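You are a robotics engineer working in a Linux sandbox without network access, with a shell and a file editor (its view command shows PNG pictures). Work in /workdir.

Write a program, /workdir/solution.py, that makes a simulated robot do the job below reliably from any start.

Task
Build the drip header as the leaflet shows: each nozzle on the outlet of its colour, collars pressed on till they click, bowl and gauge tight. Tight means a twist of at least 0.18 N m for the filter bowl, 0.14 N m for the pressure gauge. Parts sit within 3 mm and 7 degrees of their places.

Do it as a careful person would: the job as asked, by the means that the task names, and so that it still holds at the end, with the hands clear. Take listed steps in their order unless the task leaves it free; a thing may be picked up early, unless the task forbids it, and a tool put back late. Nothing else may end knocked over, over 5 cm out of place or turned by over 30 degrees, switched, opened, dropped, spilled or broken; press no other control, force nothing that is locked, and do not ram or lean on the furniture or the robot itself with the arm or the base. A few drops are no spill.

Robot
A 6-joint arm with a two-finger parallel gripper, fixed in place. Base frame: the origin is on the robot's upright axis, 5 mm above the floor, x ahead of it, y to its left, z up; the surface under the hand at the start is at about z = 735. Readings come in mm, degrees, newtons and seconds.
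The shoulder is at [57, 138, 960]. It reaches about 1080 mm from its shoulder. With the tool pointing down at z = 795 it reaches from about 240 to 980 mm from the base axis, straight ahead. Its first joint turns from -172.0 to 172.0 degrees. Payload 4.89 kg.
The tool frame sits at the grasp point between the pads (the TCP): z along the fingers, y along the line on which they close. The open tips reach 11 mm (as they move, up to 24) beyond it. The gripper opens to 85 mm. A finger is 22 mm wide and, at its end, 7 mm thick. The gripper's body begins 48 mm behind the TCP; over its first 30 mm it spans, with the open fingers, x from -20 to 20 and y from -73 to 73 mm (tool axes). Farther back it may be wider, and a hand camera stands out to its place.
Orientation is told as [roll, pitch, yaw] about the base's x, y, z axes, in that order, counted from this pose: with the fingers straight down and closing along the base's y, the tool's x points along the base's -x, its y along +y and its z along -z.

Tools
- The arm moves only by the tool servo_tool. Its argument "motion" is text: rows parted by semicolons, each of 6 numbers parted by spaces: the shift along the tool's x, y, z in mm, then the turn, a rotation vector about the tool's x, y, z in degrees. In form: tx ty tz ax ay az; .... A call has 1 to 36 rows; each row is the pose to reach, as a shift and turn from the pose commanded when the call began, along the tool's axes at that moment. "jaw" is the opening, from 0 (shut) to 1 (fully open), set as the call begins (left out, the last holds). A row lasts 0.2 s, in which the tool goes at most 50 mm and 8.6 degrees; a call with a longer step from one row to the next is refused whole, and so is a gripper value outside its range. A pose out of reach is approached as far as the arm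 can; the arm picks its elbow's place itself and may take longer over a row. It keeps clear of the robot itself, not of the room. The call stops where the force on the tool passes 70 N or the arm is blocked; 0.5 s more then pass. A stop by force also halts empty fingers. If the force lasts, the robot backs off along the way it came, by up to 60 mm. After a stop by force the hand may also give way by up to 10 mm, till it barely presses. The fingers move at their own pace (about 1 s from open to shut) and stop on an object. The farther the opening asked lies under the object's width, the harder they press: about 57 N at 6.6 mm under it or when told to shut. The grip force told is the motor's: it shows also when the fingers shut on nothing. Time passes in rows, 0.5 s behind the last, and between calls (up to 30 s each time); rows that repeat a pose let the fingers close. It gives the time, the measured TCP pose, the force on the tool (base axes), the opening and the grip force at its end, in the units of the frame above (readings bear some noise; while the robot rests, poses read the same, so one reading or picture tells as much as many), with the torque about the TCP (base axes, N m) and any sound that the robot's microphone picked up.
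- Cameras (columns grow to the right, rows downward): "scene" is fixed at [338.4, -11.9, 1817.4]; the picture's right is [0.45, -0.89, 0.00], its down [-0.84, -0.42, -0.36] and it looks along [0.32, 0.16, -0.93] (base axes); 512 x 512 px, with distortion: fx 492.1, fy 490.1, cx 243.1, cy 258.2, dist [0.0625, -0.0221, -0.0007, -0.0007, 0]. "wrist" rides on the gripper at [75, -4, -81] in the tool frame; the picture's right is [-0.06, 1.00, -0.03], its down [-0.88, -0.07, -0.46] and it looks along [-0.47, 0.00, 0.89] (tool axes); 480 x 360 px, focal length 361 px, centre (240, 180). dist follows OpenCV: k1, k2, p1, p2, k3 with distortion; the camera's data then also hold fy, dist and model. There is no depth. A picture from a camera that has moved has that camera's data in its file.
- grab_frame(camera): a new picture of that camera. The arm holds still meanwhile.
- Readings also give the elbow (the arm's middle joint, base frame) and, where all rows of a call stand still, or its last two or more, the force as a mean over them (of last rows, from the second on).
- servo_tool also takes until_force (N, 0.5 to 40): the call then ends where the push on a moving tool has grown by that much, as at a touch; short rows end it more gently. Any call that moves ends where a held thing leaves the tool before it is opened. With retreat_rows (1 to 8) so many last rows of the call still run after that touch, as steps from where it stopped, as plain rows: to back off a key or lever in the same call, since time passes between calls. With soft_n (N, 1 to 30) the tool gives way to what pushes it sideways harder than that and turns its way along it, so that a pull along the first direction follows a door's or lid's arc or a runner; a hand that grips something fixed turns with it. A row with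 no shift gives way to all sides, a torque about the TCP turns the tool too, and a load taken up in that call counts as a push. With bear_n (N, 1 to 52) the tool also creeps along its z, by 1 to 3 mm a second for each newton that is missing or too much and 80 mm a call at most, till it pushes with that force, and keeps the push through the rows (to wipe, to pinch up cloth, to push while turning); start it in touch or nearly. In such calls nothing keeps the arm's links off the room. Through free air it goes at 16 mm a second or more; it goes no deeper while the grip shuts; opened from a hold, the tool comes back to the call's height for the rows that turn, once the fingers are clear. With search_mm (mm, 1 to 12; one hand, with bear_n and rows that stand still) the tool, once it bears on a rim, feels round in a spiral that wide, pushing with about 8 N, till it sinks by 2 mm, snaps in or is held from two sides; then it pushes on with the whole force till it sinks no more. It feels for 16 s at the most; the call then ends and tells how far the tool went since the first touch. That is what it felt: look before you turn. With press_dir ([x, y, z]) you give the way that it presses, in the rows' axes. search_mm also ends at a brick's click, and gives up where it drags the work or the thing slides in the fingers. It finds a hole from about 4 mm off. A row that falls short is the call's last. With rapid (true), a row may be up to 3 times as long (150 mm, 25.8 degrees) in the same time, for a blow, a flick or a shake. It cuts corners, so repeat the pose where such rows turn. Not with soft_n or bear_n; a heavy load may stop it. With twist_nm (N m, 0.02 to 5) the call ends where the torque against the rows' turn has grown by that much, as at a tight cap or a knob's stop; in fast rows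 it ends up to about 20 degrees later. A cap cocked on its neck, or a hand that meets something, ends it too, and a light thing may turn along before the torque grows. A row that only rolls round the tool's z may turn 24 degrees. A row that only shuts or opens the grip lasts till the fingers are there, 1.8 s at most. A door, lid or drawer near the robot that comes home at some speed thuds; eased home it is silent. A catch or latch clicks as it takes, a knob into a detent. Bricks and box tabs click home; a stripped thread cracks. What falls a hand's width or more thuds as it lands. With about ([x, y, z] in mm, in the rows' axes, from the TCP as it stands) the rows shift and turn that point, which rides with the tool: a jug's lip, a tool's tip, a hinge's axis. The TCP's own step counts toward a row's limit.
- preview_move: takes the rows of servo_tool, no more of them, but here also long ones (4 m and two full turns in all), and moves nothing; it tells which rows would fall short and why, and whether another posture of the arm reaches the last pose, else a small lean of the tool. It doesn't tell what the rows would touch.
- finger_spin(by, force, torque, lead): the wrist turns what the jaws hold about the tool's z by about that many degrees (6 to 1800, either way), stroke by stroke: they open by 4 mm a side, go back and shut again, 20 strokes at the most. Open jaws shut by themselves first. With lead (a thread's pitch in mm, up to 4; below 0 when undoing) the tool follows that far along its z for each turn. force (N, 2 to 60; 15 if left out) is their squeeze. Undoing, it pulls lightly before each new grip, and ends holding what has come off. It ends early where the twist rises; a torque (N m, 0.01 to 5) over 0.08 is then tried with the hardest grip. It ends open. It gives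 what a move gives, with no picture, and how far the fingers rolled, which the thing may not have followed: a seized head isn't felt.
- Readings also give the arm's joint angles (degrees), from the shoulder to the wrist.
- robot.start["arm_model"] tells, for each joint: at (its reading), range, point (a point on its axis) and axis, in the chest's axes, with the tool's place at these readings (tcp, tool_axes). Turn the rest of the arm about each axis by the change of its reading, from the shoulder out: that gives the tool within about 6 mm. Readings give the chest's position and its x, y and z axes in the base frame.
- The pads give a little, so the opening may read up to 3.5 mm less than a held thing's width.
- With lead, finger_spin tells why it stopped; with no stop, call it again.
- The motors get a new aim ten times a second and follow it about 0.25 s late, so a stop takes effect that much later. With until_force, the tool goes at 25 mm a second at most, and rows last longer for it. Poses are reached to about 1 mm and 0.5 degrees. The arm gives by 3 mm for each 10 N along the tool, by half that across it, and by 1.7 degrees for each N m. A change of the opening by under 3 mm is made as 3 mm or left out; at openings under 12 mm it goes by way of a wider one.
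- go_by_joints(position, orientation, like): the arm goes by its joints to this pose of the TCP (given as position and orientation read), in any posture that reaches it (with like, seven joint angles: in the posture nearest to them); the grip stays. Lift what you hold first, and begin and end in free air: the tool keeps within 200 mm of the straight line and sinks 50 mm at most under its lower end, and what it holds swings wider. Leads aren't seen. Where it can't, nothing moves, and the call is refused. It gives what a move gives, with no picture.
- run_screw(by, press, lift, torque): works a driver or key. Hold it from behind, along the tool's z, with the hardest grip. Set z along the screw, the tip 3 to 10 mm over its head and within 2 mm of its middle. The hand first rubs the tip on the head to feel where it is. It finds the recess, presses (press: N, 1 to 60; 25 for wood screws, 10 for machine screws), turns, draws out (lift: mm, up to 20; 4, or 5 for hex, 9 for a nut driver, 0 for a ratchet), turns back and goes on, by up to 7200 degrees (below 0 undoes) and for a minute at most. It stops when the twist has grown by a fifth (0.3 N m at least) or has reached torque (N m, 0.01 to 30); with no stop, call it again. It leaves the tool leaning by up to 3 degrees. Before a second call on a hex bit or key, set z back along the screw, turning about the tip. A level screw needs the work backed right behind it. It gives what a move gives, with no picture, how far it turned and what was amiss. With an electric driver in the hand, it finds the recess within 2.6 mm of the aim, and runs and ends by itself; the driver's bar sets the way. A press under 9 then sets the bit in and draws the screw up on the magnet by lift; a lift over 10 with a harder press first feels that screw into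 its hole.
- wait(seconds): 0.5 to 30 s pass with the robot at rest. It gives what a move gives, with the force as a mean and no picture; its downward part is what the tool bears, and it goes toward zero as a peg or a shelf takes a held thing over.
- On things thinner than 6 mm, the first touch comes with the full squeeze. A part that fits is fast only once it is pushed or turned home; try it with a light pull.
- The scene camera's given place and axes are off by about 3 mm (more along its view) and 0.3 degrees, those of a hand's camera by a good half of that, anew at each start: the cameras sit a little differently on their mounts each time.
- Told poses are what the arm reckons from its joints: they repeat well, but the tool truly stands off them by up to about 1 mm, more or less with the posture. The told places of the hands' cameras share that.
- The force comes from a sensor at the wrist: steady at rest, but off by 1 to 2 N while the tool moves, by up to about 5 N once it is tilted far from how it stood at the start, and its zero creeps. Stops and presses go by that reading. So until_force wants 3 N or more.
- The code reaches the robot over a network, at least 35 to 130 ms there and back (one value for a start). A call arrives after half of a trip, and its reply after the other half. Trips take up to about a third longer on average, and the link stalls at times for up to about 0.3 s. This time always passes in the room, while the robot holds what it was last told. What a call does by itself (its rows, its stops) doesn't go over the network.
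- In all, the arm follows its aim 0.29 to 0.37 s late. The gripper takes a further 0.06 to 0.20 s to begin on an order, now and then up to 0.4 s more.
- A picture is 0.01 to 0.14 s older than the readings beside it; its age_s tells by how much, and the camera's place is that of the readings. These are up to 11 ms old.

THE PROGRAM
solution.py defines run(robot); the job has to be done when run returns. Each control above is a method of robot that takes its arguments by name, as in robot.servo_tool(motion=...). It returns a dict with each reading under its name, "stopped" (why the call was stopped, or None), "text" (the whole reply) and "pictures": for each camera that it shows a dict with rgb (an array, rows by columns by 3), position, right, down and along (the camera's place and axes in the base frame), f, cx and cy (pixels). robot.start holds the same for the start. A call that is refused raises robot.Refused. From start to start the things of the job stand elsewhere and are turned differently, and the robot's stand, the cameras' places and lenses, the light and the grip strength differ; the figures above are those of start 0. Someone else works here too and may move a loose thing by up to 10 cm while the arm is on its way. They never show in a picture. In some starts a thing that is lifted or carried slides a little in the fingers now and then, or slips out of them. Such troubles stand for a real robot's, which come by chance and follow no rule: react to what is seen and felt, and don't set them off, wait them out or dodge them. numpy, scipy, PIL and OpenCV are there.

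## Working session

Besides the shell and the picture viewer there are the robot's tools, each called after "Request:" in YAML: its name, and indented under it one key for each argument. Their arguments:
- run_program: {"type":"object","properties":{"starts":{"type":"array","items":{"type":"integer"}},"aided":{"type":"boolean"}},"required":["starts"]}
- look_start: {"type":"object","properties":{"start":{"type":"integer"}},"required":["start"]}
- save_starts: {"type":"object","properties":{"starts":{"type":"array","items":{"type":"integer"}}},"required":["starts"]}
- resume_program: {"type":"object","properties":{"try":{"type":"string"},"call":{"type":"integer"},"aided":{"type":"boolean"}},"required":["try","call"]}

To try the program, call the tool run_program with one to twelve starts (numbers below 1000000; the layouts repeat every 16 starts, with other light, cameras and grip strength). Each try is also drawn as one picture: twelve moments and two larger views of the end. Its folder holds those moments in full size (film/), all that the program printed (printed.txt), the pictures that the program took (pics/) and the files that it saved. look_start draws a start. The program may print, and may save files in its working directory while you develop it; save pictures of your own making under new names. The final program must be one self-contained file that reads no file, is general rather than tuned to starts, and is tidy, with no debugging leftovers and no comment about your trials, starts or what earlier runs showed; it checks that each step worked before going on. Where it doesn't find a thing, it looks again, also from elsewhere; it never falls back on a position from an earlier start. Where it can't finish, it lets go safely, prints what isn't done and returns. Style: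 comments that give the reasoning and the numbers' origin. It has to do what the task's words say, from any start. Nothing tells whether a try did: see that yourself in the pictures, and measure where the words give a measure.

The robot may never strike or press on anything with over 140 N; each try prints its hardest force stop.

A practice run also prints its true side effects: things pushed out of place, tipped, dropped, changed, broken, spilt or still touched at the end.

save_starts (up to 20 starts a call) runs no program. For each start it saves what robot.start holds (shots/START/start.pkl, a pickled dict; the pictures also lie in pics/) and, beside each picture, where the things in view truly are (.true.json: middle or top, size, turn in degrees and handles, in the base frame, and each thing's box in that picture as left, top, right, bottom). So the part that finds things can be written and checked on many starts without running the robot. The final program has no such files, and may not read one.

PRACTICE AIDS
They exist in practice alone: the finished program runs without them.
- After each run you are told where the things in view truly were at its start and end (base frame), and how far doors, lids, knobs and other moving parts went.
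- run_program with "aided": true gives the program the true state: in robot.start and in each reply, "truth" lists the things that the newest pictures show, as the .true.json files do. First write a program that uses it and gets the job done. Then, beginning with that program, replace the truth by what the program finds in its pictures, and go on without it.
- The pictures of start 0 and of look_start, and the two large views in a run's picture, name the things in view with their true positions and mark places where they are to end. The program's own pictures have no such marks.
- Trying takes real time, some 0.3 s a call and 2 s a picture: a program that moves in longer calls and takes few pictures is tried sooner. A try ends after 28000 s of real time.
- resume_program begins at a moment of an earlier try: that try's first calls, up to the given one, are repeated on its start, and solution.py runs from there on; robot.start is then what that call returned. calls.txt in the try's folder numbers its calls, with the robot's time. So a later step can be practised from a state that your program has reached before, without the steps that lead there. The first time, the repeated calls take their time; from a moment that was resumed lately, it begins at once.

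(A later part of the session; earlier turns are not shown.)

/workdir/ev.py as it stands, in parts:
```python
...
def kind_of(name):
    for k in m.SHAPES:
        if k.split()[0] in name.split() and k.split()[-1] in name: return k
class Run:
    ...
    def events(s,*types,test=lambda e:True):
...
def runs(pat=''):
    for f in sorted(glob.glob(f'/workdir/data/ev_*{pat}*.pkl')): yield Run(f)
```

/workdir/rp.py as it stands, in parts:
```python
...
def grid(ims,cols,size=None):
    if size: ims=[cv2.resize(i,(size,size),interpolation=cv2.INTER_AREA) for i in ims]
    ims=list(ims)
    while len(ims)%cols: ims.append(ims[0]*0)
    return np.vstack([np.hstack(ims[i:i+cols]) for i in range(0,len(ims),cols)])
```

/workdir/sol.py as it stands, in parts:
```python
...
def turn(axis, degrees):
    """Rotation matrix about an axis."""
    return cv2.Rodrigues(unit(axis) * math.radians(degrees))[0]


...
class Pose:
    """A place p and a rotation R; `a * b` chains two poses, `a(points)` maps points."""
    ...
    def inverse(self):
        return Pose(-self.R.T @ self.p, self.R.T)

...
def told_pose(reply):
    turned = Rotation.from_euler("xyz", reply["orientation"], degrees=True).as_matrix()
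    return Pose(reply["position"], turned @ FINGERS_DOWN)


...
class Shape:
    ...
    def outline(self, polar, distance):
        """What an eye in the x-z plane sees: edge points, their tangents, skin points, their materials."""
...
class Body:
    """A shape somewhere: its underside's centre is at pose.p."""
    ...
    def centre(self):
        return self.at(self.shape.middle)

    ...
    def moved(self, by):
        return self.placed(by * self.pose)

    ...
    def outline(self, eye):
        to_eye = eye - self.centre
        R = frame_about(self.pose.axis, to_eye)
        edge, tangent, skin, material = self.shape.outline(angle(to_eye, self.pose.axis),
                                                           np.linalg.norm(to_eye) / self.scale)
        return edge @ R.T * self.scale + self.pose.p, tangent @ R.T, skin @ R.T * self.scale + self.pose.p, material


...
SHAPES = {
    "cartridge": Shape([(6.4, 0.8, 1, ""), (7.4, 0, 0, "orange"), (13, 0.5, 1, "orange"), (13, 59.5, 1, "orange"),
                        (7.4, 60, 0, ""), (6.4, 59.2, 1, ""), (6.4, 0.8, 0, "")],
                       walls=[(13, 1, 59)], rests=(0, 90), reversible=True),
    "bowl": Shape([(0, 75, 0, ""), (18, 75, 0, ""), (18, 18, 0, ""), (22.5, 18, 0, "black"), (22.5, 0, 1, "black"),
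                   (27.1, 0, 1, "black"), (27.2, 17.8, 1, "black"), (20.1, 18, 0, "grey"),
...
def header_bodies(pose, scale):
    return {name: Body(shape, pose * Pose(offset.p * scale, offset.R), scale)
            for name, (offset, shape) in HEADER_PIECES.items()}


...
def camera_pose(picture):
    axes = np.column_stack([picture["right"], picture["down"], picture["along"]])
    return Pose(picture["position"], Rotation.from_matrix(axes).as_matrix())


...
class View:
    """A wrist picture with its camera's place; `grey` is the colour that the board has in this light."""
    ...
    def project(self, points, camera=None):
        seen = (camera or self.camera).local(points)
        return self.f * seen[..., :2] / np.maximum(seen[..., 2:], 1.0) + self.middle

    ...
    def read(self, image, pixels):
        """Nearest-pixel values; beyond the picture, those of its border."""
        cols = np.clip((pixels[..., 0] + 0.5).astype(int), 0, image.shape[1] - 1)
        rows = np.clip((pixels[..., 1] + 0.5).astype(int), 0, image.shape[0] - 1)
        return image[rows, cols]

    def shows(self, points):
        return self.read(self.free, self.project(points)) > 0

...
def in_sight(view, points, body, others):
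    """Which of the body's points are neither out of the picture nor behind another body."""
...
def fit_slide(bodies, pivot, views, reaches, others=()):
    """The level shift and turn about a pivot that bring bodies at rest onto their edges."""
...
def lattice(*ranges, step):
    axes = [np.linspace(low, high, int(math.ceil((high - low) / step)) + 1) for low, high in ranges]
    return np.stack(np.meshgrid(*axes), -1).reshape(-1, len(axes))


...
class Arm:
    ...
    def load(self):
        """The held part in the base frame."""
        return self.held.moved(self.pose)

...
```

```bash
cd /workdir && cat src/i_handle.py src/j_job.py
```

```text
# --------------------------------------------------------------------------
# Taking parts and setting them down
# --------------------------------------------------------------------------

SQUEEZE = 3.5  # mm under a part's width: about 20 N, the lightest grip that these jaws have


class Handler:
    def __init__(self, scout):
        self.scout, self.arm, self.world = scout, scout.arm, scout.world
        self.width = 0.0  # of what the fingers were last shut on

    def planner(self, without=()):
        return Planner(self.world, self.arm.kinematics, without)

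    def holding(self):
        """The pads give by up to 3.5 mm; a part that lies askew keeps the fingers wider than its width."""
        return self.arm.reply["gripper_force"] > 5 and -4 < self.arm.gap - self.width < 2

    def check_grip(self):
        if not self.holding():
            raise Trouble(f"the {self.arm.held.kind} has left the fingers")

    def shut_on(self, width):
        self.width = width
        self.arm.jaw(width - SQUEEZE)
        if not self.holding():
            raise Trouble(f"the fingers closed to {self.arm.gap:.1f} mm, not on a part {width:.1f} mm wide")

    def let_go(self, opening):
        self.arm.ease_off()
        self.arm.jaw(opening)
        self.arm.held = None

    def lift(self, by):
        """Lifts the held part out. One that is fast is let go, or the header would come along."""
        part = self.arm.load
        try:
            self.arm.withdraw(by)
        except Trouble:
            self.let_go(self.width + 8)
            self.world.unchecked = [part]
            raise
        self.check_grip()

    def pick(self, body, grasp):
        arm, world = self.arm, self.world
        others = [other for other in world.loose + world.assembly if other is not body]
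        arm.jaw(grasp.opening)
        arm.travel(grasp.tool.shifted(APPROACH * grasp.way), self.scout.obstacles())

        # A last look: the part may have been moved meanwhile, and this picture shares the grasp's error of posture.
        view = arm.view()
        motion = fit_slide([body], body.centre, [view], (2.5, 1.5, 0.8), others)
        part = grasp.body.moved(motion)
        if apart(part.centre, body.centre) > 3 or edge_agreement([part], [view], others)[0] < 0.7 * FAIR_MATCH[body.kind]:
            self.scout.misses.append(body.centre)
            raise Trouble(f"the {body.kind} is not where it was seen")
        shift = part.centre - body.centre
        part, goal = grasp.body.moved(Pose(shift)), grasp.tool.shifted(shift)
        arm.settle(goal.shifted(APPROACH * grasp.way))
        try:
            if arm.feel(arm.pose.shifted(grasp.way * ((goal.p - arm.pose.p) @ grasp.way)), step=3):
                raise Trouble(f"the fingers touched something on their way to the {body.kind}")
            self.shut_on(grasp.grip.width)
        except Trouble:
            self.scout.misses.append(body.centre)
            self.let_go(grasp.opening)
            arm.withdraw(APPROACH * grasp.way)
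            raise

        # The jaws have centred and squared the part. If it stood, its height and tilt are beyond doubt.
        pose = arm.pose.inverse() * part.pose
        centre, axis = arm.pose.local(part.centre) * [1, 0, 1], unit(pose.axis * [1, 0, 1])
        squared = Pose(centre - axis * part.shape.middle * part.scale, frame_about(axis, cross(EY, axis)))
        doubt = 0.001 if body.tilt < 1 else 1.0
        part = fit_body(part.placed(arm.pose * squared), [arm.view()], (2, 1.2, 0.8), shift=(0.5, 0.5, 0.3 * doubt),
                        lean=(0.001, doubt), others=others)
        arm.held = part.moved(arm.pose.inverse())
        world.loose.remove(body)
        self.lift(APPROACH * grasp.way)

    def has_slid(self, view):
        """Looks at the part in the fingers and notes its new place if it has moved in them."""
        arm, part = self.arm, self.arm.load
        self.check_grip()

        def match(body):  # little of it shows between the fingers, so a short outline counts for less
            matches = edge_matches([body], view)[0]
            return matches.sum() / (len(matches) + 10)

        best = max((fit_body(part.moved(Pose(-drop * EZ)), [view], (2, 1.2, 0.8), shift=(1.0, 0.1, 2.0), lean=(0.001, 5.0))
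                    for drop in (0, 3, 6)), key=match)
        # One picture tells little about depth, so only what shows across the line of sight counts.
        shown = max(np.linalg.norm(cross(best.at(end) - part.at(end), unit(part.at(end) - view.eye)))
                    for end in (0, part.shape.height))
        if shown < 1 or match(best) < match(part) + 0.2:
            return False
        arm.held = best.moved(arm.pose.inverse())
        return True

    def _placing(self, tilt):
        """Where to set the held part down; one that is to lie is laid so that it can be stood up from there."""
        held, planner = self.arm.held, self.planner()
        poses = list(itertools.islice(planner.placings(held, tilt), 1 if tilt == 0 else 40))
        useful = (pose for pose in poses[::3] if tilt == 0 or planner.next_move(held.moved(pose), last_resort=False))
        return next(itertools.chain(useful, poses), None)

    def set_down(self, tilt):
        """Sets the held part on a free spot, at this tilt if the grip allows it."""
        arm = self.arm
        for _ in range(3):
            tilts = [tilt] + [other for other in arm.held.shape.rests if other not in (tilt, RIM_TILT)]
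            pose = next(filter(None, map(self._placing, tilts)), None)
            if pose is None:
                raise Trouble(f"there is no free spot for the {arm.held.kind}")
            arm.travel(pose.shifted(25 * EZ), self.scout.obstacles())
            if not self.has_slid(arm.view()):
                break
        arm.sink(38, force=4)
        part = arm.load
        self.let_go(2 * part.shape.radius * part.scale + 12)
        self.world.loose.insert(0, part)
        arm.withdraw(APPROACH * EZ)
        return part

    def make_room(self, body):
        """Takes the nearest neighbour that can be gripped away to a free spot."""
        neighbours = [other for other in self.world.loose if other is not body and apart(other.centre, body.centre) < 120]
        for other in sorted(neighbours, key=lambda other: apart(other.centre, body.centre)):
            if self.planner([other]).next_move(other):
                other = self.scout.confirm(other)
                move = other and self.planner([other]).next_move(other)
                if move:
                    self.pick(other, move[0])
                    self.set_down(move[1] or 0)
                return
        self.scout.misses.append(body.centre)
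        raise Trouble(f"the fingers can't get at the {body.kind}")

    def fetch(self, kind, body=None):
        """Ends with a part of this kind (this very one, if given) in a top grip."""
        for _ in range(6):
            body = body or self.scout.locate(kind)
            move = self.planner([body]).next_move(body)
            if move is None:
                body = self.make_room(body)
                continue
            grasp, tilt = move
            self.pick(body, grasp)
            if tilt is None:
                return
            body = self.scout.confirm(self.set_down(tilt))
        raise Trouble(f"the {kind} could not be stood up")

    def free_hand(self):
        """After a mishap: gets the hand empty and into free air."""
        arm = self.arm
        if arm.held and self.holding():
            arm.ease_off()
            self.set_down(0)
        elif arm.held:
            kind, below = arm.held.kind, arm.load.centre
            arm.held = None
            arm.stay(10)  # two seconds for the part to come to rest
            below[2] = self.world.floor(below)
            self.world.loose.insert(0, Body(SHAPES[kind], Pose(below), self.world.scale))
            self.scout.confirm(self.world.loose[0])
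        else:
            self.let_go(self.width + 8 if self.holding() else arm.gap)  # it may still grip a part that is screwed on
            if arm.pose.p[2] < self.world.board_z + 170 and arm.kinematics.solve(arm.pose.shifted(APPROACH * EZ)):
                arm.withdraw(APPROACH * EZ)


# --------------------------------------------------------------------------
# Building the header
# --------------------------------------------------------------------------

# Heights of a part's underside above the board, found by touch: where it meets what it goes over or into
# (mouth), where it is far enough on to be let go (rest), and where it is home (seat). `tight` is the task's twist.
Step = namedtuple("Step", "name kind x mouth rest seat tight", defaults=[None])

STEPS = [  # in the leaflet's order
    Step("filter cartridge", "cartridge", FILTER_X, SPIGOT_TOP, 60.5, 60.2),
    Step("filter bowl", "bowl", FILTER_X, 121.0, FILTER_TOP, 48.2, 0.18),
    Step("pressure gauge", "gauge", GAUGE_X, STUD_TOP, 57.8, 52.3, 0.14),
    *(Step(f"strainer in the {c} outlet", "strainer", x, OUTLET_TOP, 44.4, 44.4) for c, x in OUTLET_X.items()),
    *(Step(f"{c} nozzle", f"{c} nozzle", x, 74.4, 66.2, 66.2) for c, x in OUTLET_X.items()),
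    *(Step(f"collar on the {c} outlet", "collar", x, 114.2, 65.1, 58.3) for c, x in OUTLET_X.items()),
]
HOVER = 14.0       # over the mouth, for the picture that lines the part up
SLACK = 1.8        # by which a height may miss and still count as reached; touch and pictures are good to 1 mm
OVERTIGHTEN = 1.4  # margin on the task's twist, for the thread's own friction and the sensor's noise
ATTEMPTS = 8       # for each step


class Fitter:
    def __init__(self, handler):
        self.handler, self.scout, self.arm, self.world = handler, handler.scout, handler.arm, handler.world
        self.earlier_clicks = 0  # those heard before the step in hand

    def part_at(self, step, height):
        return Body(SHAPES[step.kind], Pose(self.world.on_header(step.x, height)), self.world.scale)

    def width(self, kind):
        return 2 * SHAPES[kind].walls[0][0] * self.world.scale

    def height(self, point):
        return (point[2] - self.world.board_z) / self.world.scale

    def hand_over(self, step, tips, gap, yaw):
        """Pose of the upright hand on a step's axis, with its fingertips at this height."""
        R = turn(EZ, yaw) @ self.world.header.R @ FINGERS_DOWN
        return Pose(self.world.on_header(step.x, tips) + tip_reach(gap) * EZ, R)

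    def free_yaws(self, step, tips, gap, yaws):
        obstacles = self.scout.obstacles([body for body in self.world.assembly + self.world.unchecked
                                          if apart(body.centre, self.world.on_header(step.x, 0)) < 5])
        return [yaw for yaw in yaws if all(
            obstacles.clearance(self.hand_over(step, tips + up, gap, yaw), hand_boxes(gap, padded=True), 2) >= 2
            for up in (0, 40, 90))]

    def stroke(self, step):
        """Yaw against the header at which to put a part on, and how far the hand can turn clockwise from there."""
        tips, gap = step.seat + TOP_GRIP[step.kind.split()[-1]], self.width(step.kind) + 8
        if not step.tight:  # jaws across the pipe, camera on the side where nothing has been fitted yet
            free = self.free_yaws(step, tips, gap, (180, 195, 165, 210, 150, 0, 15, -15))
            if free:
                return free[0], 0
        free = {yaw % 360 for yaw in self.free_yaws(step, tips, gap, range(0, 360, 5))}
        for length in range(160, 39, -10):
            for first in sorted(free, key=lambda yaw: abs(yaw - 180)):
                if all((first - turned) % 360 in free for turned in range(0, length + 1, 5)):
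                    return first, length
        raise Trouble("there is no room for the hand at the header")

    def line_up(self, step):
        """Brings the held part plumb over its place, by a picture that shows both."""
        arm, yaw = self.arm, self.stroke(step)[0]

        def pose(height):
            R = self.hand_over(step, 0, arm.gap, yaw).R
            R = swing(R @ arm.held.pose.axis, EZ) @ R
            return Pose(self.world.on_header(step.x, height) - R @ arm.held.pose.p, R)

        for _ in range(3):
            arm.travel(pose(step.mouth + HOVER), self.scout.obstacles())
            view = arm.view()
            slid = self.handler.has_slid(view)
            if angle(arm.held.pose.axis, -EZ) > 6 or abs(arm.held.centre[0]) > 3:
                raise Trouble(f"the {step.kind} sits askew in the fingers")
            if not slid:
                break
        if not self.scout.track_header(step.x, [view], (2.5, 1.5, 1, 0.8), [arm.load]):
            raise Trouble("the header is not where it was seen")
        arm.settle(pose(step.mouth + HOVER))

    def lower(self, step):
        """Lowers the held part till it rests, or as far as the fingertips may go with it."""
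        arm, scale = self.arm, self.world.scale
        goal = step.rest
        if step.kind == "strainer":  # it goes deeper into the outlet than the fingers can follow
            goal = max(goal, OUTLET_TOP + 4 - (arm.held.pose.p[2] - tip_reach(arm.gap)) / scale)

        def left():
            return (self.height(arm.load.pose.p) - goal) * scale

        for _ in range(4):
            arm.sink(left() + 2)
            self.handler.check_grip()
            # Caught on a rim: its chamfer takes a miss of a millimetre under a light push, the spiral a larger one.
            caught = left()
            for search in ({}, {"search_mm": 3}):
                if left() > max(SLACK, caught - 2):
                    arm.stay(5, bear_n=8, **search)
            if left() <= SLACK:
                return
            if left() > caught - 2:
                break
            arm.ease_off()
        short = left()
        arm.ease_off()
        self.handler.lift((step.mouth + HOVER - self.height(arm.load.pose.p)) * scale * EZ)
        raise Trouble(f"the {step.kind} stopped {short:.0f} mm short of its place")

    def reach(self, step, pose):
        """Takes the open hand to a pose on the step's axis."""
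        arm = self.arm
        if apart(arm.pose.p, pose.p) > 6:
            arm.jaw(self.width(step.kind) + 8)
            arm.travel(pose.shifted(APPROACH * EZ), self.scout.obstacles())
        if arm.feel(pose):
            raise Trouble(f"the fingers touched something on their way to the {step.kind}")
        arm.settle(pose)

    def screw(self, step):
        """Runs the part down its thread, stroke by stroke, and tightens it."""
        arm, handler, width = self.arm, self.handler, self.width(step.kind)
        yaw, length = self.stroke(step)
        start = self.hand_over(step, step.seat + TOP_GRIP[step.kind], width, yaw)

        def take_anew():
            """Gives the torque that the sensor reads with the fingers free."""
            handler.let_go(width + 8)
            arm.line(start)
            arm.settle(start)
            zero = arm.reply["torque"][2]
            handler.shut_on(width)
            return zero

        if not handler.holding():
            self.reach(step, start)
            handler.shut_on(width)
        stroke = [(0, 0, 0, 0, 0, turned) for turned in range(5, length + 1, 5)]  # slowly: a stop comes 0.3 s late
        for _ in range(math.ceil(1800 / length)):  # the threads take about three turns
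            if arm.rows(stroke, bear_n=8, twist_nm=0.08)["stopped"] and self.tighten(step.tight * OVERTIGHTEN, take_anew()):
                return
            take_anew()
        raise Trouble(f"the {step.kind} turns without getting tight")

    def tighten(self, wanted, zero):
        """Turns on till the part is firm and the twist, read at rest, is there; tells whether that came within 45 degrees.

        Bearing down keeps the loose header from turning along. The twist grows slowly while the
        seal is squeezed. At the thread's end only the arm gives, by 1.7 degrees for each N m, so
        there a step of half a degree makes it jump, by some 0.3 N m at most.
        """
        arm = self.arm

        def twist_after(degrees):
            return arm.rows([(0, 0, 0, 0, 0, degrees)])["torque"][2] - zero

        arm.jaw(0)
        twist = arm.stay(4, bear_n=16)["torque"][2] - zero
        for _ in range(90):
            before, twist = twist, twist_after(0.5)
            firm = twist > before + 0.06 or twist > 2 * wanted
            if firm and twist >= wanted and twist_after(0) >= wanted:
                return True
        return False

    def press(self, step, top):
        """Presses a strainer or collar home with the fingertips, which unlike a grip can't slip."""
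        arm, scale = self.arm, self.world.scale
        collar = step.kind == "collar"
        gap = self.width("red nozzle") + 5 if collar else 0  # astride the nozzle, or shut
        above = self.hand_over(step, top + 8, gap, self.stroke(step)[0])
        self.reach(step, above)
        arm.jaw(gap)

        def left():
            return (self.height(arm.pose.p - tip_reach(gap) * EZ) - step.seat - SHAPES[step.kind].height) * scale

        def home():  # a collar clicks in its last millimetre, so only the sound tells
            return arm.clicks > self.earlier_clicks if collar else left() < SLACK

        if not arm.sink(left() + 5):
            raise Trouble(f"the fingertips felt no {step.kind}")
        for push in (20, 35, 45, 52) if collar else (8, 16, 30):  # a click may take up to 49 N
            arm.stay(6, bear_n=push)
            if home():
                break
        if collar and not home():  # the sensor's zero may have crept; 3 mm of the arm's spring add 10 N
            arm.rows([(0, 0, deeper, 0, 0, 0) for deeper in (1, 2, 3, 3, 3)])
        short = left()
        self.handler.let_go(gap + 8 if collar else 0)
        if short > SLACK:
            raise Trouble(f"the {step.kind} stays {short:.0f} mm short of its seat")

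    def find_on_header(self, step):
        """The step's part, if pictures show it on its axis at any height."""
        shape = SHAPES[step.kind]
        views = self.scout.view_header(step.x, step.seat + shape.middle)
        others = self.world.assembly
        guess = max((self.part_at(step, height) for height in np.arange(step.seat, step.mouth + 1, 1.0)),
                    key=lambda part: edge_agreement([part], views, others)[0] * colour_agreement(part, views, others))
        part = fit_body(guess, views, (1.5, 1, 0.8), shift=1.0, lean=2.0, others=others)
        if edge_agreement([part], views, others)[0] > FAIR_MATCH[step.kind] and colour_agreement(part, views, others) > 0.3:
            return part
        return None

    def put_on(self, step, part):
        """Gets the part to rest in its place, unless it already does; gives it as it sits there."""
        handler, world = self.handler, self.world
        if part and (self.height(part.pose.p) < step.rest + SLACK
                     or not handler.planner([part]).grasp(part, lambda slant: slant == 0)):
            return part
        world.loose += [part] if part else []
        handler.fetch(step.kind, part)
        self.line_up(step)
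        self.lower(step)
        part, self.arm.held = self.arm.load, None  # from here on it belongs to the header and must not be lifted
        return part

    def fasten(self, step, part):
        if step.tight:
            self.screw(step)
        if self.handler.holding():
            self.handler.let_go(self.width(step.kind) + 8)
        if step.kind in ("strainer", "collar"):
            self.press(step, self.height(part.at(part.shape.height)))
        self.handler.free_hand()

    def check(self, step):
        part, place = self.find_on_header(step), self.part_at(step, step.seat)
        if part is None:
            raise Trouble(f"the {step.kind} is not to be seen in its place")
        miss = np.linalg.norm(part.centre - place.centre)
        if miss > 2.5 or part.tilt > 6:  # a little under the task's 3 mm and 7 degrees
            raise Trouble(f"the {step.kind} sits {miss:.1f} mm and {part.tilt:.0f} degrees off its place")
        self.world.fitted.append(place)
        self.world.unchecked = []

    def fit(self, step):
        world, self.earlier_clicks = self.world, self.arm.clicks
        for attempt in range(ATTEMPTS):
            try:
                self.handler.free_hand()
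                part, world.unchecked = self.find_on_header(step) if attempt else None, []
                world.unchecked = [self.put_on(step, part)]
                self.fasten(step, world.unchecked[0])
                return self.check(step)
            except Trouble as trouble:
                print(f"{step.name}: {trouble}")
        raise Trouble(f"gave up after {ATTEMPTS} attempts")


def run(robot):
    scout, to_do = Scout(Arm(robot)), list(STEPS)
    try:
        scout.survey()
        fitter = Fitter(Handler(scout))
        try:
            while to_do:
                fitter.fit(to_do[0])
                to_do.pop(0)
        finally:
            fitter.handler.free_hand()
            scout.look(scout.world.on_header(0, 50), 420, bearing(scout.world.header.R[:, 1]), 35)
    except Trouble as trouble:
        print(f"Stopped: {trouble}")
    print("Not done: " + ", ".join(step.name for step in to_do) if to_do else "The header is built.")
```

```bash
cd /workdir && cat > c1.py <<'E'
import glob,cv2,numpy as np
from rp import grid
ns=sorted(int(d.split('/')[1]) for d in glob.glob('shots/*/start.pkl'))
print(ns)
ims=[]
for n in ns:
    im=cv2.imread(f'shots/{n}/pics/000_wrist.png'); im=cv2.resize(im,(160,120),interpolation=cv2.INTER_AREA)
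    cv2.putText(im,str(n),(2,12),0,0.45,(255,0,255),1); ims.append(im)
cv2.imwrite('v/c1.png',grid(ims,10))
E
python c1.py; cat shots/50/pics/000_wrist.true.json | head -c 1500
```

```text
[0, 1, 2, 3, 4, 5, 6, 7, 8, 9, 10, 11, 12, 13, 14, 15, 19, 21, 24, 27, 28, 31, 33, 34, 35, 36, 37, 38, 39, 40, 41, 42, 43, 44, 45, 46, 47, 49, 50, 51, 52, 53, 54, 55, 56, 57, 58, 59, 60, 61, 62, 63, 65, 66, 67, 68, 69, 70, 71, 72, 73, 74, 75, 76, 77, 78, 79, 81, 82, 83, 84, 85, 86, 87, 88, 89, 90, 91, 92, 93, 94, 95, 97, 98, 99, 100, 101, 102, 103, 104, 105, 106, 107, 108, 109, 110, 111, 113, 114, 115, 116, 117]
{"time_s": 0.0, "things": [{"name": "filter cartridge", "centre": [758.0, -78.0, 785.0], "size": [27.0, 27.0, 63.0], "yaw": -159.0, "tilt": 0, "foot_top_z": [753.0, 816.0]}, {"name": "mesh strainer", "centre": [451.0, 391.0, 769.0], "size": [18.0, 18.0, 32.0], "yaw": 161.0, "tilt": 0, "foot_top_z": [753.0, 785.0], "box": [312, 47, 337, 67]}, {"name": "red drip nozzle", "centre": [500.0, 435.0, 778.0], "size": [26.0, 26.0, 51.0], "yaw": 170.0, "tilt": 0, "foot_top_z": [753.0, 804.0], "box": [345, 96, 377, 124]}, {"name": "mesh strainer", "centre": [644.0, 267.0, 769.0], "size": [18.0, 18.0, 32.0], "yaw": -144.0, "tilt": 0, "foot_top_z": [753.0, 785.0], "box": [187, 217, 206, 242]}, {"name": "yellow drip nozzle", "centre": [652.0, -15.0, 770.0], "size": [26.0, 26.0, 51.0], "yaw": 100.0, "tilt": 0, "foot_top_z": [744.0, 795.0]}, {"name": "mesh strainer", "centre": [438.0, 607.0, 760.0], "size": [18.0, 18.0, 32.0], "yaw": -51.0, "tilt": 0, "foot_top_z": [744.0, 776.0]}, {"name": "blue drip nozzle", "centre": [1018.0, -165.0, 755.0], "size": [26.0, 26.0, 51.0], "yaw": 50.0, "tilt": 100, "foot_top_z": [735.0, 774.0]}, {"name": "mesh strainer", "centre": [546.0, 493.0, 769.0], "size":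 [18.0, 18.0, 32.0], "yaw": 45.0, "tilt": 0, "foot_top_z": [753.0, 785.0], "box": [397, 147, 427, 171]}, {"name": "green drip nozzle", "centre": [666.0, -122.0, 770.0], "size": [26.0, 26.0, 51.0], "yaw": 44.0, "tilt": 0, "foot_top_z": [744.0, 795.0]}, {"name": "filter bowl", "centre": [478.0, 568.0, 779
```

View /workdir/v/c1.png

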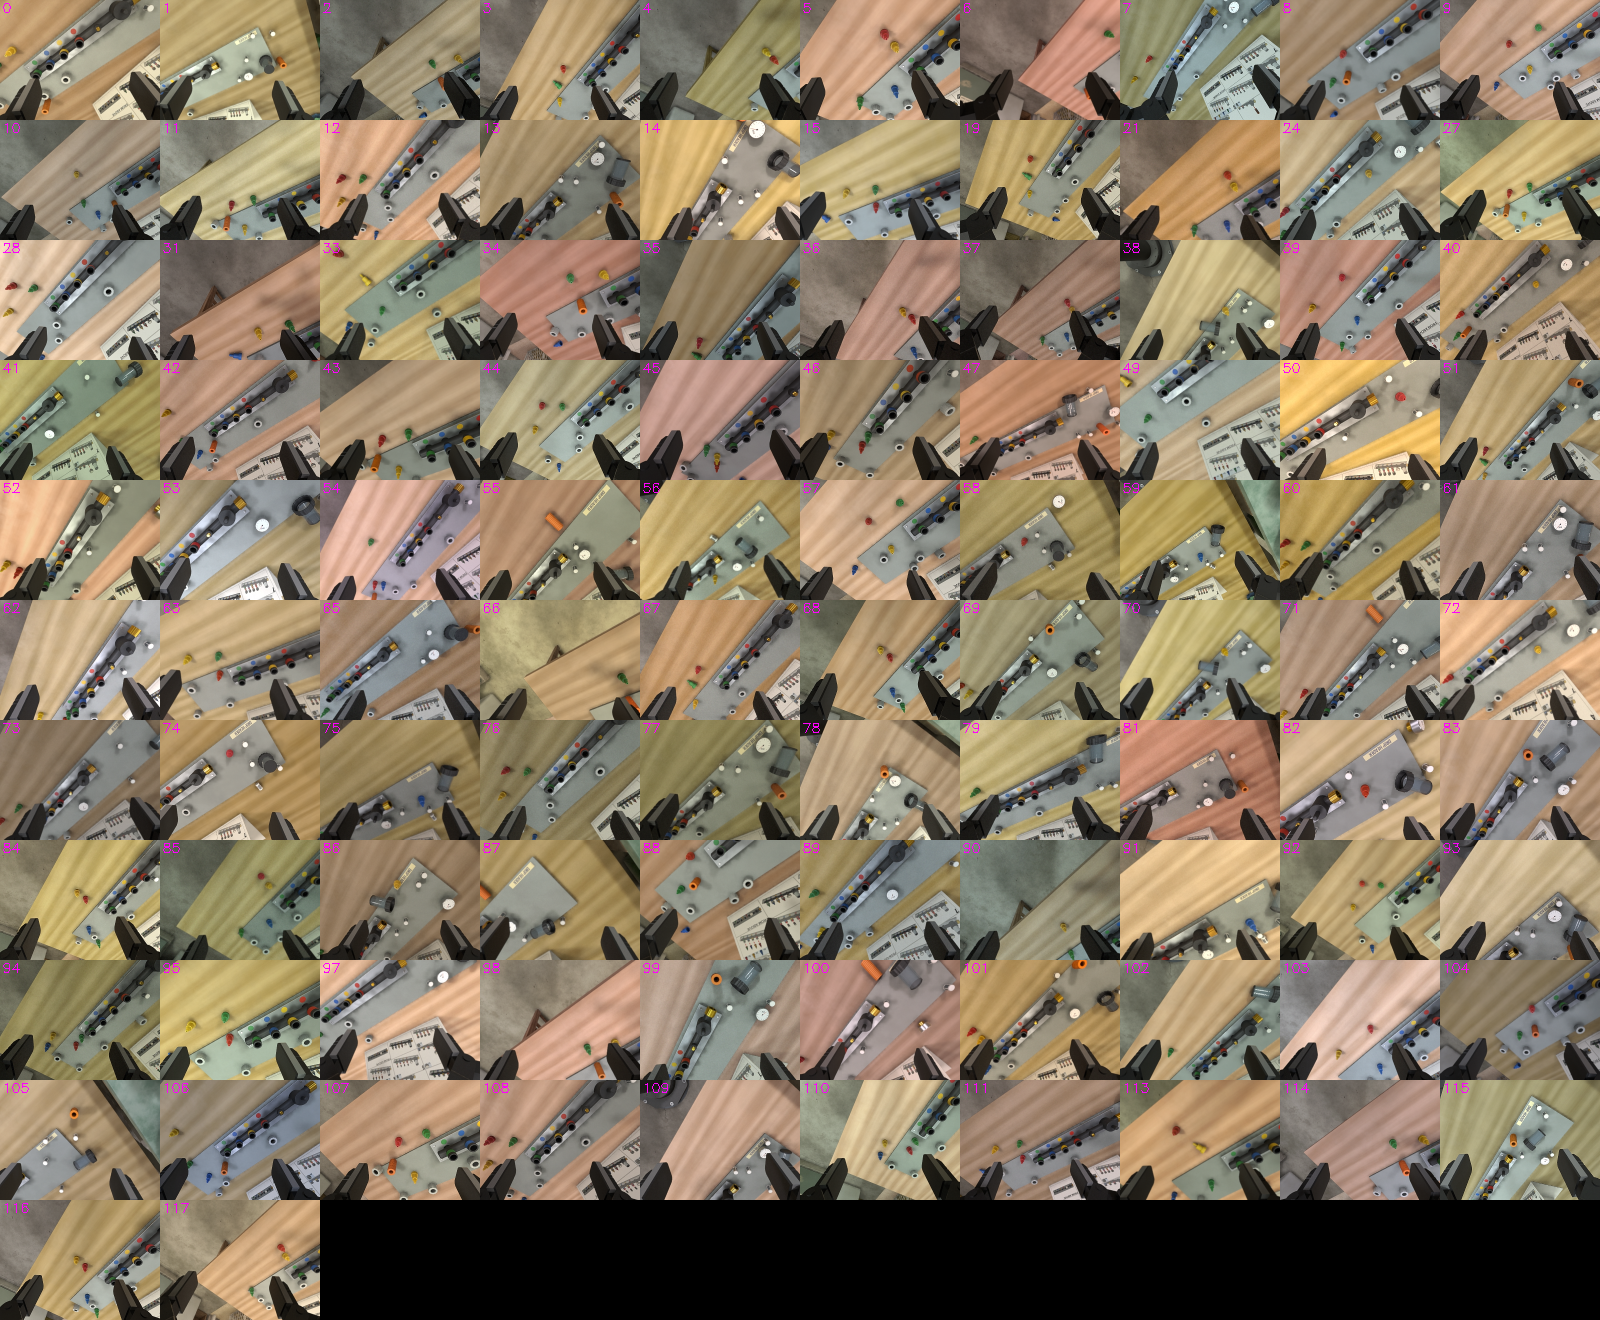

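```bash
cd /workdir && python - <<'E'
import json,pickle
t=json.load(open('shots/50/pics/000_wrist.true.json'))['things']
for x in t: print(x['name'],x['centre'],x['size'],x['yaw'],x['tilt'],x['foot_top_z'],'box' in x)
s=pickle.load(open('shots/50/start.pkl','rb')); print(s.keys(), s['pictures']['wrist'].keys())
E
ls data/ev_018*
```

```text
filter cartridge [758.0, -78.0, 785.0] [27.0, 27.0, 63.0] -159.0 0 [753.0, 816.0] False
mesh strainer [451.0, 391.0, 769.0] [18.0, 18.0, 32.0] 161.0 0 [753.0, 785.0] True
red drip nozzle [500.0, 435.0, 778.0] [26.0, 26.0, 51.0] 170.0 0 [753.0, 804.0] True
mesh strainer [644.0, 267.0, 769.0] [18.0, 18.0, 32.0] -144.0 0 [753.0, 785.0] True
yellow drip nozzle [652.0, -15.0, 770.0] [26.0, 26.0, 51.0] 100.0 0 [744.0, 795.0] False
mesh strainer [438.0, 607.0, 760.0] [18.0, 18.0, 32.0] -51.0 0 [744.0, 776.0] False
blue drip nozzle [1018.0, -165.0, 755.0] [26.0, 26.0, 51.0] 50.0 100 [735.0, 774.0] False
mesh strainer [546.0, 493.0, 769.0] [18.0, 18.0, 32.0] 45.0 0 [753.0, 785.0] True
green drip nozzle [666.0, -122.0, 770.0] [26.0, 26.0, 51.0] 44.0 0 [744.0, 795.0] False
filter bowl [478.0, 568.0, 779.0] [58.0, 58.0, 84.0] 71.0 97 [745.0, 813.0] True
pressure gauge [345.0, 552.0, 763.0] [44.0, 44.0, 31.0] -171.0 52 [733.0, 793.0] False
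locking collar [791.0, 159.0, 766.0] [36.0, 36.0, 26.0] -32.0 0 [753.0, 779.0] False
locking collar [913.0, -180.0, 762.0] [36.0, 36.0, 26.0] -104.0 18 [742.0, 783.0] False
locking collar [909.0, -58.0, 766.0] [36.0, 36.0, 26.0] 164.0 0 [753.0, 779.0] False
locking collar [831.0, 42.0, 766.0] [36.0, 36.0, 26.0] 172.0 0 [753.0, 779.0] True
drip header pipe [624.0, 182.0, 798.0] [431.0, 84.0, 90.0] -56.0 0 [753.0, 843.0] True
dict_keys(['stopped', 'text', 'time', 'position', 'orientation', 'force', 'torque', 'finger_gap', 'gripper_force', 'joint angles', 'elbow', 'chest position', 'chest axes', 'pictures', 'arm_model']) dict_keys(['position', 'right', 'down', 'along', 'f', 'cx', 'cy', 'age_s', 'rgb'])
data/ev_018_start19.pkl
data/ev_018_start20.pkl
data/ev_018_start21.pkl
data/ev_018_start23.pkl
data/ev_018_start24.pkl
data/ev_018_start26.pkl
data/ev_018_start29.pkl
```

```bash
cd /workdir && cat > sh.py <<'E'
"""Start shots with truth: for s in shots(): s.n, s.view (raw), s.header, s.scale, s.parts (standing ones as bodies), s.board(rgb), s.wood(rgb)"""
import glob,cv2,numpy as np,json,pickle
import sol as m
from ev import kind_of,draw,grid
np.set_printoptions(precision=2,suppress=True,linewidth=190)
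class S: pass
def px(v,P):
    P=P[v.shows(P)]; return v.read(v.rgb,v.project(P))
def shots(only=None):
    for n in sorted(int(d.split('/')[-2]) for d in glob.glob('/workdir/shots/*/start.pkl')):
        if only and n not in only: continue
        s=S(); s.n=n; st=s.start=pickle.load(open(f'/workdir/shots/{n}/start.pkl','rb')); T=s.T=json.load(open(f'/workdir/shots/{n}/pics/000_wrist.true.json'))['things']
        for x in json.load(open(f'/workdir/shots/{n}/pics/000_scene.true.json'))['things']:
            if not any(x['name']==y['name'] and x['centre']==y['centre'] for y in T): T.append(x)
        pic=s.pic=st['pictures']['wrist']; s.mount=m.told_pose(st).inverse()*m.camera_pose(pic); v=s.view=m.View(pic,s.mount,85)
        h=[x for x in T if 'header' in x['name']][0]; s.scale=h['size'][0]/410; R=m.turn(m.EZ,h['yaw'])
        s.header=m.Pose([*h['centre'][:2],h['foot_top_z'][0]],R)
        s.parts=[m.Body(m.SHAPES[kind_of(x['name'])],m.Pose([*x['centre'][:2],x['foot_top_z'][0]]),s.scale) for x in T if kind_of(x['name']) and x['tilt']==0]
        b=px(v,s.header(np.vstack([m.lattice((-400,400),(55,120),(0,0),step=5),m.lattice((-400,-230),(-30,50),(0,0),step=5),m.lattice((230,400),(-30,50),(0,0),step=5)])))
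        s.board=np.median(b,0) if len(b)>60 else None
        w=px(v,s.header(m.lattice((-560,560),(-200,-70),(-8,-8),step=5))); s.woodpx=w; s.wood=np.median(w,0) if len(w)>60 else None
        yield s
def hsv(c):
    h=cv2.cvtColor(np.float32(c).reshape(-1,1,3),cv2.COLOR_RGB2HSV).reshape(np.shape(c)); h[...,0]=(h[...,0]+60)%360-60; return h
E
cat > c2.py <<'E'
from sh import *
import collections
A=collections.defaultdict(list); RAW=collections.defaultdict(list)
for s in shots():
    if s.board is None or s.wood is None: print('skip',s.n,end='; '); continue
    v=s.view
    def add(k,c): A[k].append((*hsv(c/s.board),s.n)); RAW[k].append((*hsv(c/140),s.n))
    RAW['board'].append((*hsv(s.board/140),s.n)); add('wood',s.wood)
    H=m.header_bodies(s.header,s.scale); mo=m.fit_slide(list(H.values()),s.header.p,[v],(4,3,2,1)); H={k:b.moved(mo) for k,b in H.items()}
    P={}
    for i,b in enumerate(s.parts):
        if v.shows(b.centre[None])[0]: P[b.kind+'#'+str(i)]=b.moved(m.fit_slide([b],b.centre,[v],(3,2,1)))
    allb=[*H.values(),*P.values()]
    for k,b in {**H,**P}.items():
        skin,mat=b.outline(v.eye)[2:]; keep=m.in_sight(v,skin,b,allb)
        for name in set(mat[keep]):
            q=skin[keep&(mat==name)]
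            if len(q)>15: add(k.split('#')[0]+':'+name,np.median(px(v,q),0))
print()
for nm,D in (('NORM',A),('RAW',RAW)):
  print(nm)
  for k in sorted(D,key=lambda k:k.split(':')[-1]):
    a=np.array(D[k]); q=np.percentile(a[:,:3],[0,5,50,95,100],axis=0)
    if nm=='RAW' and not ('dot' in k or ':' not in k): continue
    print(f'{k:22s}{len(a):4d} H',q[:,0].round().astype(int),'S',q[:,1],'V',q[:,2])
a=np.array(A['wood']); print('wood low sat',a[np.argsort(a[:,1])[:5]],'high',a[np.argsort(-a[:,1])[:6]])
a=np.array(RAW['board']); print('board high sat',a[np.argsort(-a[:,1])[:6]],'dark',a[np.argsort(a[:,2])[:4]],'bright',a[np.argsort(-a[:,2])[:4]])
E
python c2.py
```

```text
Traceback (most recent call last):
  File "/workdir/c2.py", line 4, in <module>
    for s in shots():
             ~~~~~^^
  File "/workdir/sh.py", line 16, in shots
    h=[x for x in T if 'header' in x['name']][0]; s.scale=h['size'][0]/410; R=m.turn(m.EZ,h['yaw'])
      ~~~~~~~~~~~~~~~~~~~~~~~~~~~~~~~~~~~~~~~^^^
IndexError: list index out of range
```

```bash
cd /workdir && sed -i "s/^        h=\[x for x in T if 'header' in x\['name'\]\]\[0\];/        if not any('header' in x['name'] for x in T): continue\n        h=[x for x in T if 'header' in x['name']][0];/" sh.py && python c2.py
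```

```text
NORM
filter head:black       43 H [-50 -47 261 279 285] S [0.01 0.03 0.05 0.07 0.11] V [0.22 0.33 0.4  0.5  0.52]
gauge boss:black        49 H [-23  -3  28  49 281] S [0.03 0.05 0.12 0.2  0.24] V [0.23 0.25 0.38 0.48 0.52]
pipe:black              74 H [-57 -48  -1 275 290] S [0.01 0.02 0.04 0.09 0.11] V [0.27 0.29 0.36 0.42 0.47]
red outlet:black        56 H [-57 -44   1 284 299] S [0.03 0.04 0.09 0.36 0.57] V [0.29 0.32 0.46 0.53 0.63]
yellow outlet:black     59 H [-46 -38  37 281 295] S [0.01 0.02 0.14 0.39 0.58] V [0.26 0.34 0.45 0.53 0.59]
blue outlet:black       55 H [-35 218 243 267 274] S [0.04 0.04 0.12 0.3  0.49] V [0.3  0.33 0.44 0.53 0.56]
green outlet:black      47 H [ 41  77 125 265 278] S [0.01 0.02 0.08 0.25 0.27] V [0.29 0.33 0.39 0.52 0.57]
bowl:black               2 H [268 269 276 283 283] S [0.03 0.03 0.05 0.06 0.06] V [0.38 0.38 0.4  0.42 0.42]
blue outlet:blue        53 H [215 216 220 223 224] S [0.48 0.56 0.61 0.66 0.67] V [0.48 0.6  0.66 0.76 0.81]
blue dot:blue           59 H [215 217 221 225 225] S [0.39 0.45 0.55 0.66 0.67] V [0.9  0.94 1.08 1.17 1.18]
blue nozzle:blue        21 H [215 216 220 225 230] S [0.36 0.45 0.57 0.64 0.68] V [0.46 0.54 0.71 0.83 1.  ]
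gauge boss:brass        33 H [28 30 40 51 53] S [0.16 0.23 0.57 0.7  0.77] V [0.35 0.74 1.22 1.49 1.52]
green outlet:green      49 H [112 113 121 127 127] S [0.37 0.39 0.46 0.51 0.53] V [0.4  0.46 0.54 0.61 0.65]
green dot:green         56 H [120 124 130 134 136] S [0.25 0.31 0.38 0.46 0.5 ] V [0.76 0.8  0.87 0.95 1.02]
green nozzle:green      42 H [102 107 118 127 130] S [0.38 0.4  0.45 0.5  0.51] V [0.48 0.56 0.63 0.75 0.86]
collar:grey            123 H [-44 -30  22 279 299] S [0.   0.01 0.02 0.12 0.19] V [0.55 0.64 0.77 0.89 1.31]
bowl:grey                1 H [217 217 217 217 217] S [0.05 0.05 0.05 0.05 0.05] V [0.5 0.5 0.5 0.5 0.5]
cartridge:orange        21 H [17 18 23 27 28] S [0.69 0.7  0.77 0.85 0.9 ] V [0.77 0.84 0.98 1.53 1.63]
red dot:red             59 H [-10  -6   1   7  10] S [0.36 0.48 0.6  0.72 0.74] V [0.8  0.96 1.13 1.23 1.33]
red outlet:red          47 H [-5 -3  5  9 10] S [0.26 0.65 0.72 0.79 0.8 ] V [0.3  0.63 0.79 0.91 1.  ]
red nozzle:red          49 H [-3 -2  4 10 11] S [0.61 0.62 0.69 0.78 0.8 ] V [0.74 0.75 0.89 1.07 1.1 ]
strainer:white          72 H [-57 -36   3 290 298] S [0.01 0.02 0.04 0.09 0.13] V [0.79 1.34 1.56 1.68 1.73]
gauge:white             23 H [-57 -53   1 289 294] S [0.01 0.02 0.04 0.09 0.11] V [1.46 1.51 1.65 1.76 2.02]
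wood                    74 H [13 16 28 41 42] S [0.24 0.26 0.35 0.44 0.48] V [0.98 1.06 1.24 1.44 1.6 ]
yellow outlet:yellow    51 H [32 38 41 44 45] S [0.5  0.69 0.77 0.85 0.9 ] V [0.42 0.79 0.95 1.11 1.19]
yellow dot:yellow       61 H [35 39 43 46 46] S [0.42 0.49 0.6  0.75 0.79] V [1.1  1.13 1.32 1.48 1.54]
yellow nozzle:yellow    45 H [36 37 41 45 47] S [0.63 0.66 0.77 0.83 0.9 ] V [0.8  0.87 1.02 1.23 1.27]
RAW
blue dot:blue           59 H [208 212 217 223 229] S [0.36 0.4  0.55 0.65 0.68] V [0.81 0.92 1.09 1.29 1.4 ]
board                   74 H [-21  23 100 217 280] S [0.02 0.03 0.08 0.16 0.18] V [0.87 0.94 1.07 1.26 1.33]
green dot:green         56 H [112 117 126 138 151] S [0.21 0.32 0.41 0.49 0.5 ] V [0.73 0.79 0.96 1.11 1.15]
red dot:red             59 H [-12  -7   3  10  12] S [0.39 0.46 0.61 0.74 0.75] V [0.89 0.95 1.15 1.41 1.54]
wood                    74 H [15 18 35 49 60] S [0.22 0.27 0.36 0.47 0.55] V [0.93 0.97 1.32 1.6  1.75]
yellow dot:yellow       61 H [31 39 45 51 55] S [0.41 0.49 0.62 0.75 0.8 ] V [1.09 1.15 1.37 1.64 1.76]
wood low sat [[ 12.78   0.24   1.31  99.  ]
 [ 18.92   0.24   1.14 100.  ]
 [ 32.93   0.26   1.12  69.  ]
 [ 17.72   0.26   1.51  45.  ]
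 [ 24.82   0.26   1.12  86.  ]] high [[33.8   0.48  1.33 21.  ]
 [38.63  0.48  1.3  60.  ]
 [35.92  0.46  1.21 89.  ]
 [40.29  0.45  1.4  50.  ]
 [29.49  0.43  1.27 67.  ]
 [28.09  0.42  1.19 35.  ]]
board high sat [[ 40.8    0.18   1.25  50.  ]
 [ 41.67   0.18   1.08 101.  ]
 [ 24.18   0.18   1.12  47.  ]
 [215.61   0.16   1.1  106.  ]
 [ 34.32   0.16   1.01  40.  ]
 [ 63.45   0.16   1.06  55.  ]] dark [[  1.62   0.04   0.87  45.  ]
 [176.79   0.1    0.92  35.  ]
 [ 69.45   0.15   0.93  77.  ]
 [107.62   0.06   0.94  76.  ]] bright [[104.55   0.11   1.33  95.  ]
 [110.59   0.11   1.31  27.  ]
 [220.36   0.02   1.3   62.  ]
 [208.51   0.12   1.27 103.  ]]
```

```bash
cd /workdir && cat > c3.py <<'E'
from ev import *
from sh import px,hsv
np.set_printoptions(precision=2,suppress=True,linewidth=190)
def chroma(c):
    h=hsv(c); a=np.radians(h[...,0]); return np.stack([h[...,1]*np.cos(a),h[...,1]*np.sin(a)],-1)
for r in runs():
    e=next(r.events('survey')); w=e.world; g=r.d['grey']
    B=w.frame(m.lattice((-380,380),(55,120),(0,0),step=5)); W=w.frame(m.lattice((-560,560),(-200,-70),(-8,-8),step=4))
    bs=np.array([hsv(np.median(px(v,B),0)/g) for v in e.views if v.shows(B).sum()>150])
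    wp=np.vstack([px(v,W) for v in e.views])/g; wm=np.median(wp,0); h=hsv(wp)
    d=np.linalg.norm(chroma(wp)-chroma(wm),axis=1)
    bp=hsv(np.vstack([px(v,B) for v in e.views])/g)
    v=e.views[3]; raw=cv2.imread(r.d['pics'][v.n][0]).astype(np.float32); noise=np.median(np.abs(raw-cv2.GaussianBlur(raw,(0,0),1.5)))*1.48
    print(f'{r.name:7s} boardV',bs[:,2].min().round(2),bs[:,2].max().round(2),'S50/85',np.percentile(bp[:,1],[50,85]),'wood',hsv(wm),'S',np.percentile(h[:,1],[2,10,90,98]),'d',np.percentile(d,[50,90,97]),'noise %.1f'%noise)
E
python c3.py
```

```text
015_0   boardV 0.93 1.19 S50/85 [0.02 0.03] wood [27.75  0.34  1.17] S [0.29 0.3  0.38 0.42] d [0.02 0.04 0.06] noise 1.5
015_10  boardV 0.81 1.17 S50/85 [0.01 0.02] wood [23.82  0.28  1.36] S [0.25 0.26 0.31 0.32] d [0.02 0.03 0.04] noise 1.6
015_5   boardV 1.0 1.19 S50/85 [0.02 0.03] wood [20.21  0.33  1.38] S [0.3  0.3  0.37 0.39] d [0.02 0.04 0.05] noise 1.0
016_1   boardV 0.93 1.22 S50/85 [0.03 0.04] wood [33.82  0.32  1.09] S [0.28 0.29 0.36 0.38] d [0.02 0.04 0.05] noise 1.1
016_11  boardV 0.86 1.21 S50/85 [0.02 0.03] wood [37.03  0.32  1.57] S [0.28 0.29 0.35 0.36] d [0.02 0.04 0.05] noise 2.6
016_12  boardV 0.93 1.15 S50/85 [0.02 0.03] wood [22.76  0.34  1.39] S [0.3  0.31 0.39 0.42] d [0.02 0.05 0.07] noise 2.7
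016_13  boardV 0.88 1.19 S50/85 [0.02 0.03] wood [32.05  0.32  1.43] S [0.28 0.29 0.35 0.37] d [0.02 0.04 0.05] noise 1.5
016_14  boardV 0.74 1.31 S50/85 [0.03 0.04] wood [44.14  0.38  1.46] S [0.33 0.35 0.42 0.44] d [0.02 0.05 0.07] noise 1.1
016_2   boardV 0.82 1.21 S50/85 [0.03 0.04] wood [32.35  0.28  1.51] S [0.25 0.25 0.31 0.33] d [0.02 0.04 0.04] noise 2.3
016_3   boardV 0.88 1.11 S50/85 [0.02 0.03] wood [31.94  0.36  1.32] S [0.31 0.33 0.4  0.41] d [0.02 0.04 0.05] noise 1.6
016_4   boardV 0.91 1.16 S50/85 [0.02 0.02] wood [39.41  0.39  1.13] S [0.34 0.35 0.43 0.68] d [0.02 0.05 0.08] noise 1.9
016_7   boardV 0.91 1.11 S50/85 [0.01 0.02] wood [38.93  0.36  1.03] S [0.32 0.33 0.39 0.62] d [0.02 0.04 0.06] noise 1.8
016_8   boardV 0.91 1.22 S50/85 [0.04 0.04] wood [28.66  0.34  1.3 ] S [0.3  0.31 0.38 0.39] d [0.02 0.04 0.05] noise 0.9
016_9   boardV 0.96 1.25 S50/85 [0.01 0.02] wood [22.84  0.34  1.32] S [0.3  0.31 0.37 0.39] d [0.02 0.04 0.05] noise 1.6
017_1   boardV 0.92 1.22 S50/85 [0.03 0.04] wood [34.22  0.32  1.09] S [0.28 0.29 0.36 0.38] d [0.02 0.04 0.05] noise 1.1
017_11  boardV 0.85 1.2 S50/85 [0.02 0.03] wood [36.93  0.32  1.57] S [0.28 0.29 0.35 0.37] d [0.02 0.04 0.05] noise 2.6
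017_12  boardV 0.92 1.14 S50/85 [0.02 0.02] wood [23.03  0.34  1.39] S [0.3  0.32 0.39 0.42] d [0.02 0.05 0.07] noise 2.7
017_14  boardV 0.74 1.31 S50/85 [0.03 0.03] wood [43.79  0.38  1.47] S [0.33 0.35 0.42 0.45] d [0.02 0.05 0.07] noise 1.1
017_15  boardV 1.01 1.27 S50/85 [0.03 0.04] wood [39.75  0.39  1.41] S [0.34 0.35 0.43 0.45] d [0.02 0.05 0.06] noise 1.0
017_2   boardV 0.82 1.22 S50/85 [0.03 0.04] wood [31.59  0.28  1.51] S [0.25 0.25 0.31 0.33] d [0.02 0.04 0.04] noise 2.3
017_6   boardV 0.92 1.14 S50/85 [0.01 0.02] wood [14.67  0.32  1.34] S [0.28 0.29 0.35 0.36] d [0.02 0.04 0.04] noise 0.9
017_9   boardV 0.96 1.25 S50/85 [0.01 0.02] wood [22.88  0.34  1.32] S [0.3  0.32 0.37 0.39] d [0.02 0.04 0.05] noise 1.6
018_19  boardV 0.88 1.06 S50/85 [0.01 0.02] wood [36.66  0.4   1.41] S [0.36 0.37 0.44 0.46] d [0.02 0.04 0.06] noise 2.1
018_20  boardV 1.01 1.2 S50/85 [0.02 0.03] wood [15.2   0.26  1.41] S [0.22 0.23 0.29 0.65] d [0.02 0.04 0.07] noise 2.6
018_21  boardV 0.94 1.2 S50/85 [0.02 0.03] wood [34.5   0.46  1.47] S [0.41 0.43 0.51 0.53] d [0.03 0.05 0.07] noise 2.4
018_23  boardV 0.89 1.1 S50/85 [0.01 0.02] wood [28.64  0.41  1.21] S [0.36 0.37 0.45 0.54] d [0.02 0.05 0.07] noise 1.5
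018_24  boardV 0.88 1.23 S50/85 [0.03 0.04] wood [28.76  0.32  1.46] S [0.28 0.29 0.36 0.37] d [0.02 0.04 0.05] noise 1.3
018_26  boardV 0.88 1.18 S50/85 [0.01 0.01] wood [14.7   0.22  1.33] S [0.2  0.2  0.25 0.26] d [0.01 0.03 0.04] noise 1.1
018_29  boardV 0.89 1.19 S50/85 [0.01 0.01] wood [19.15  0.33  1.25] S [0.3  0.31 0.37 0.38] d [0.02 0.04 0.05] noise 1.1
```

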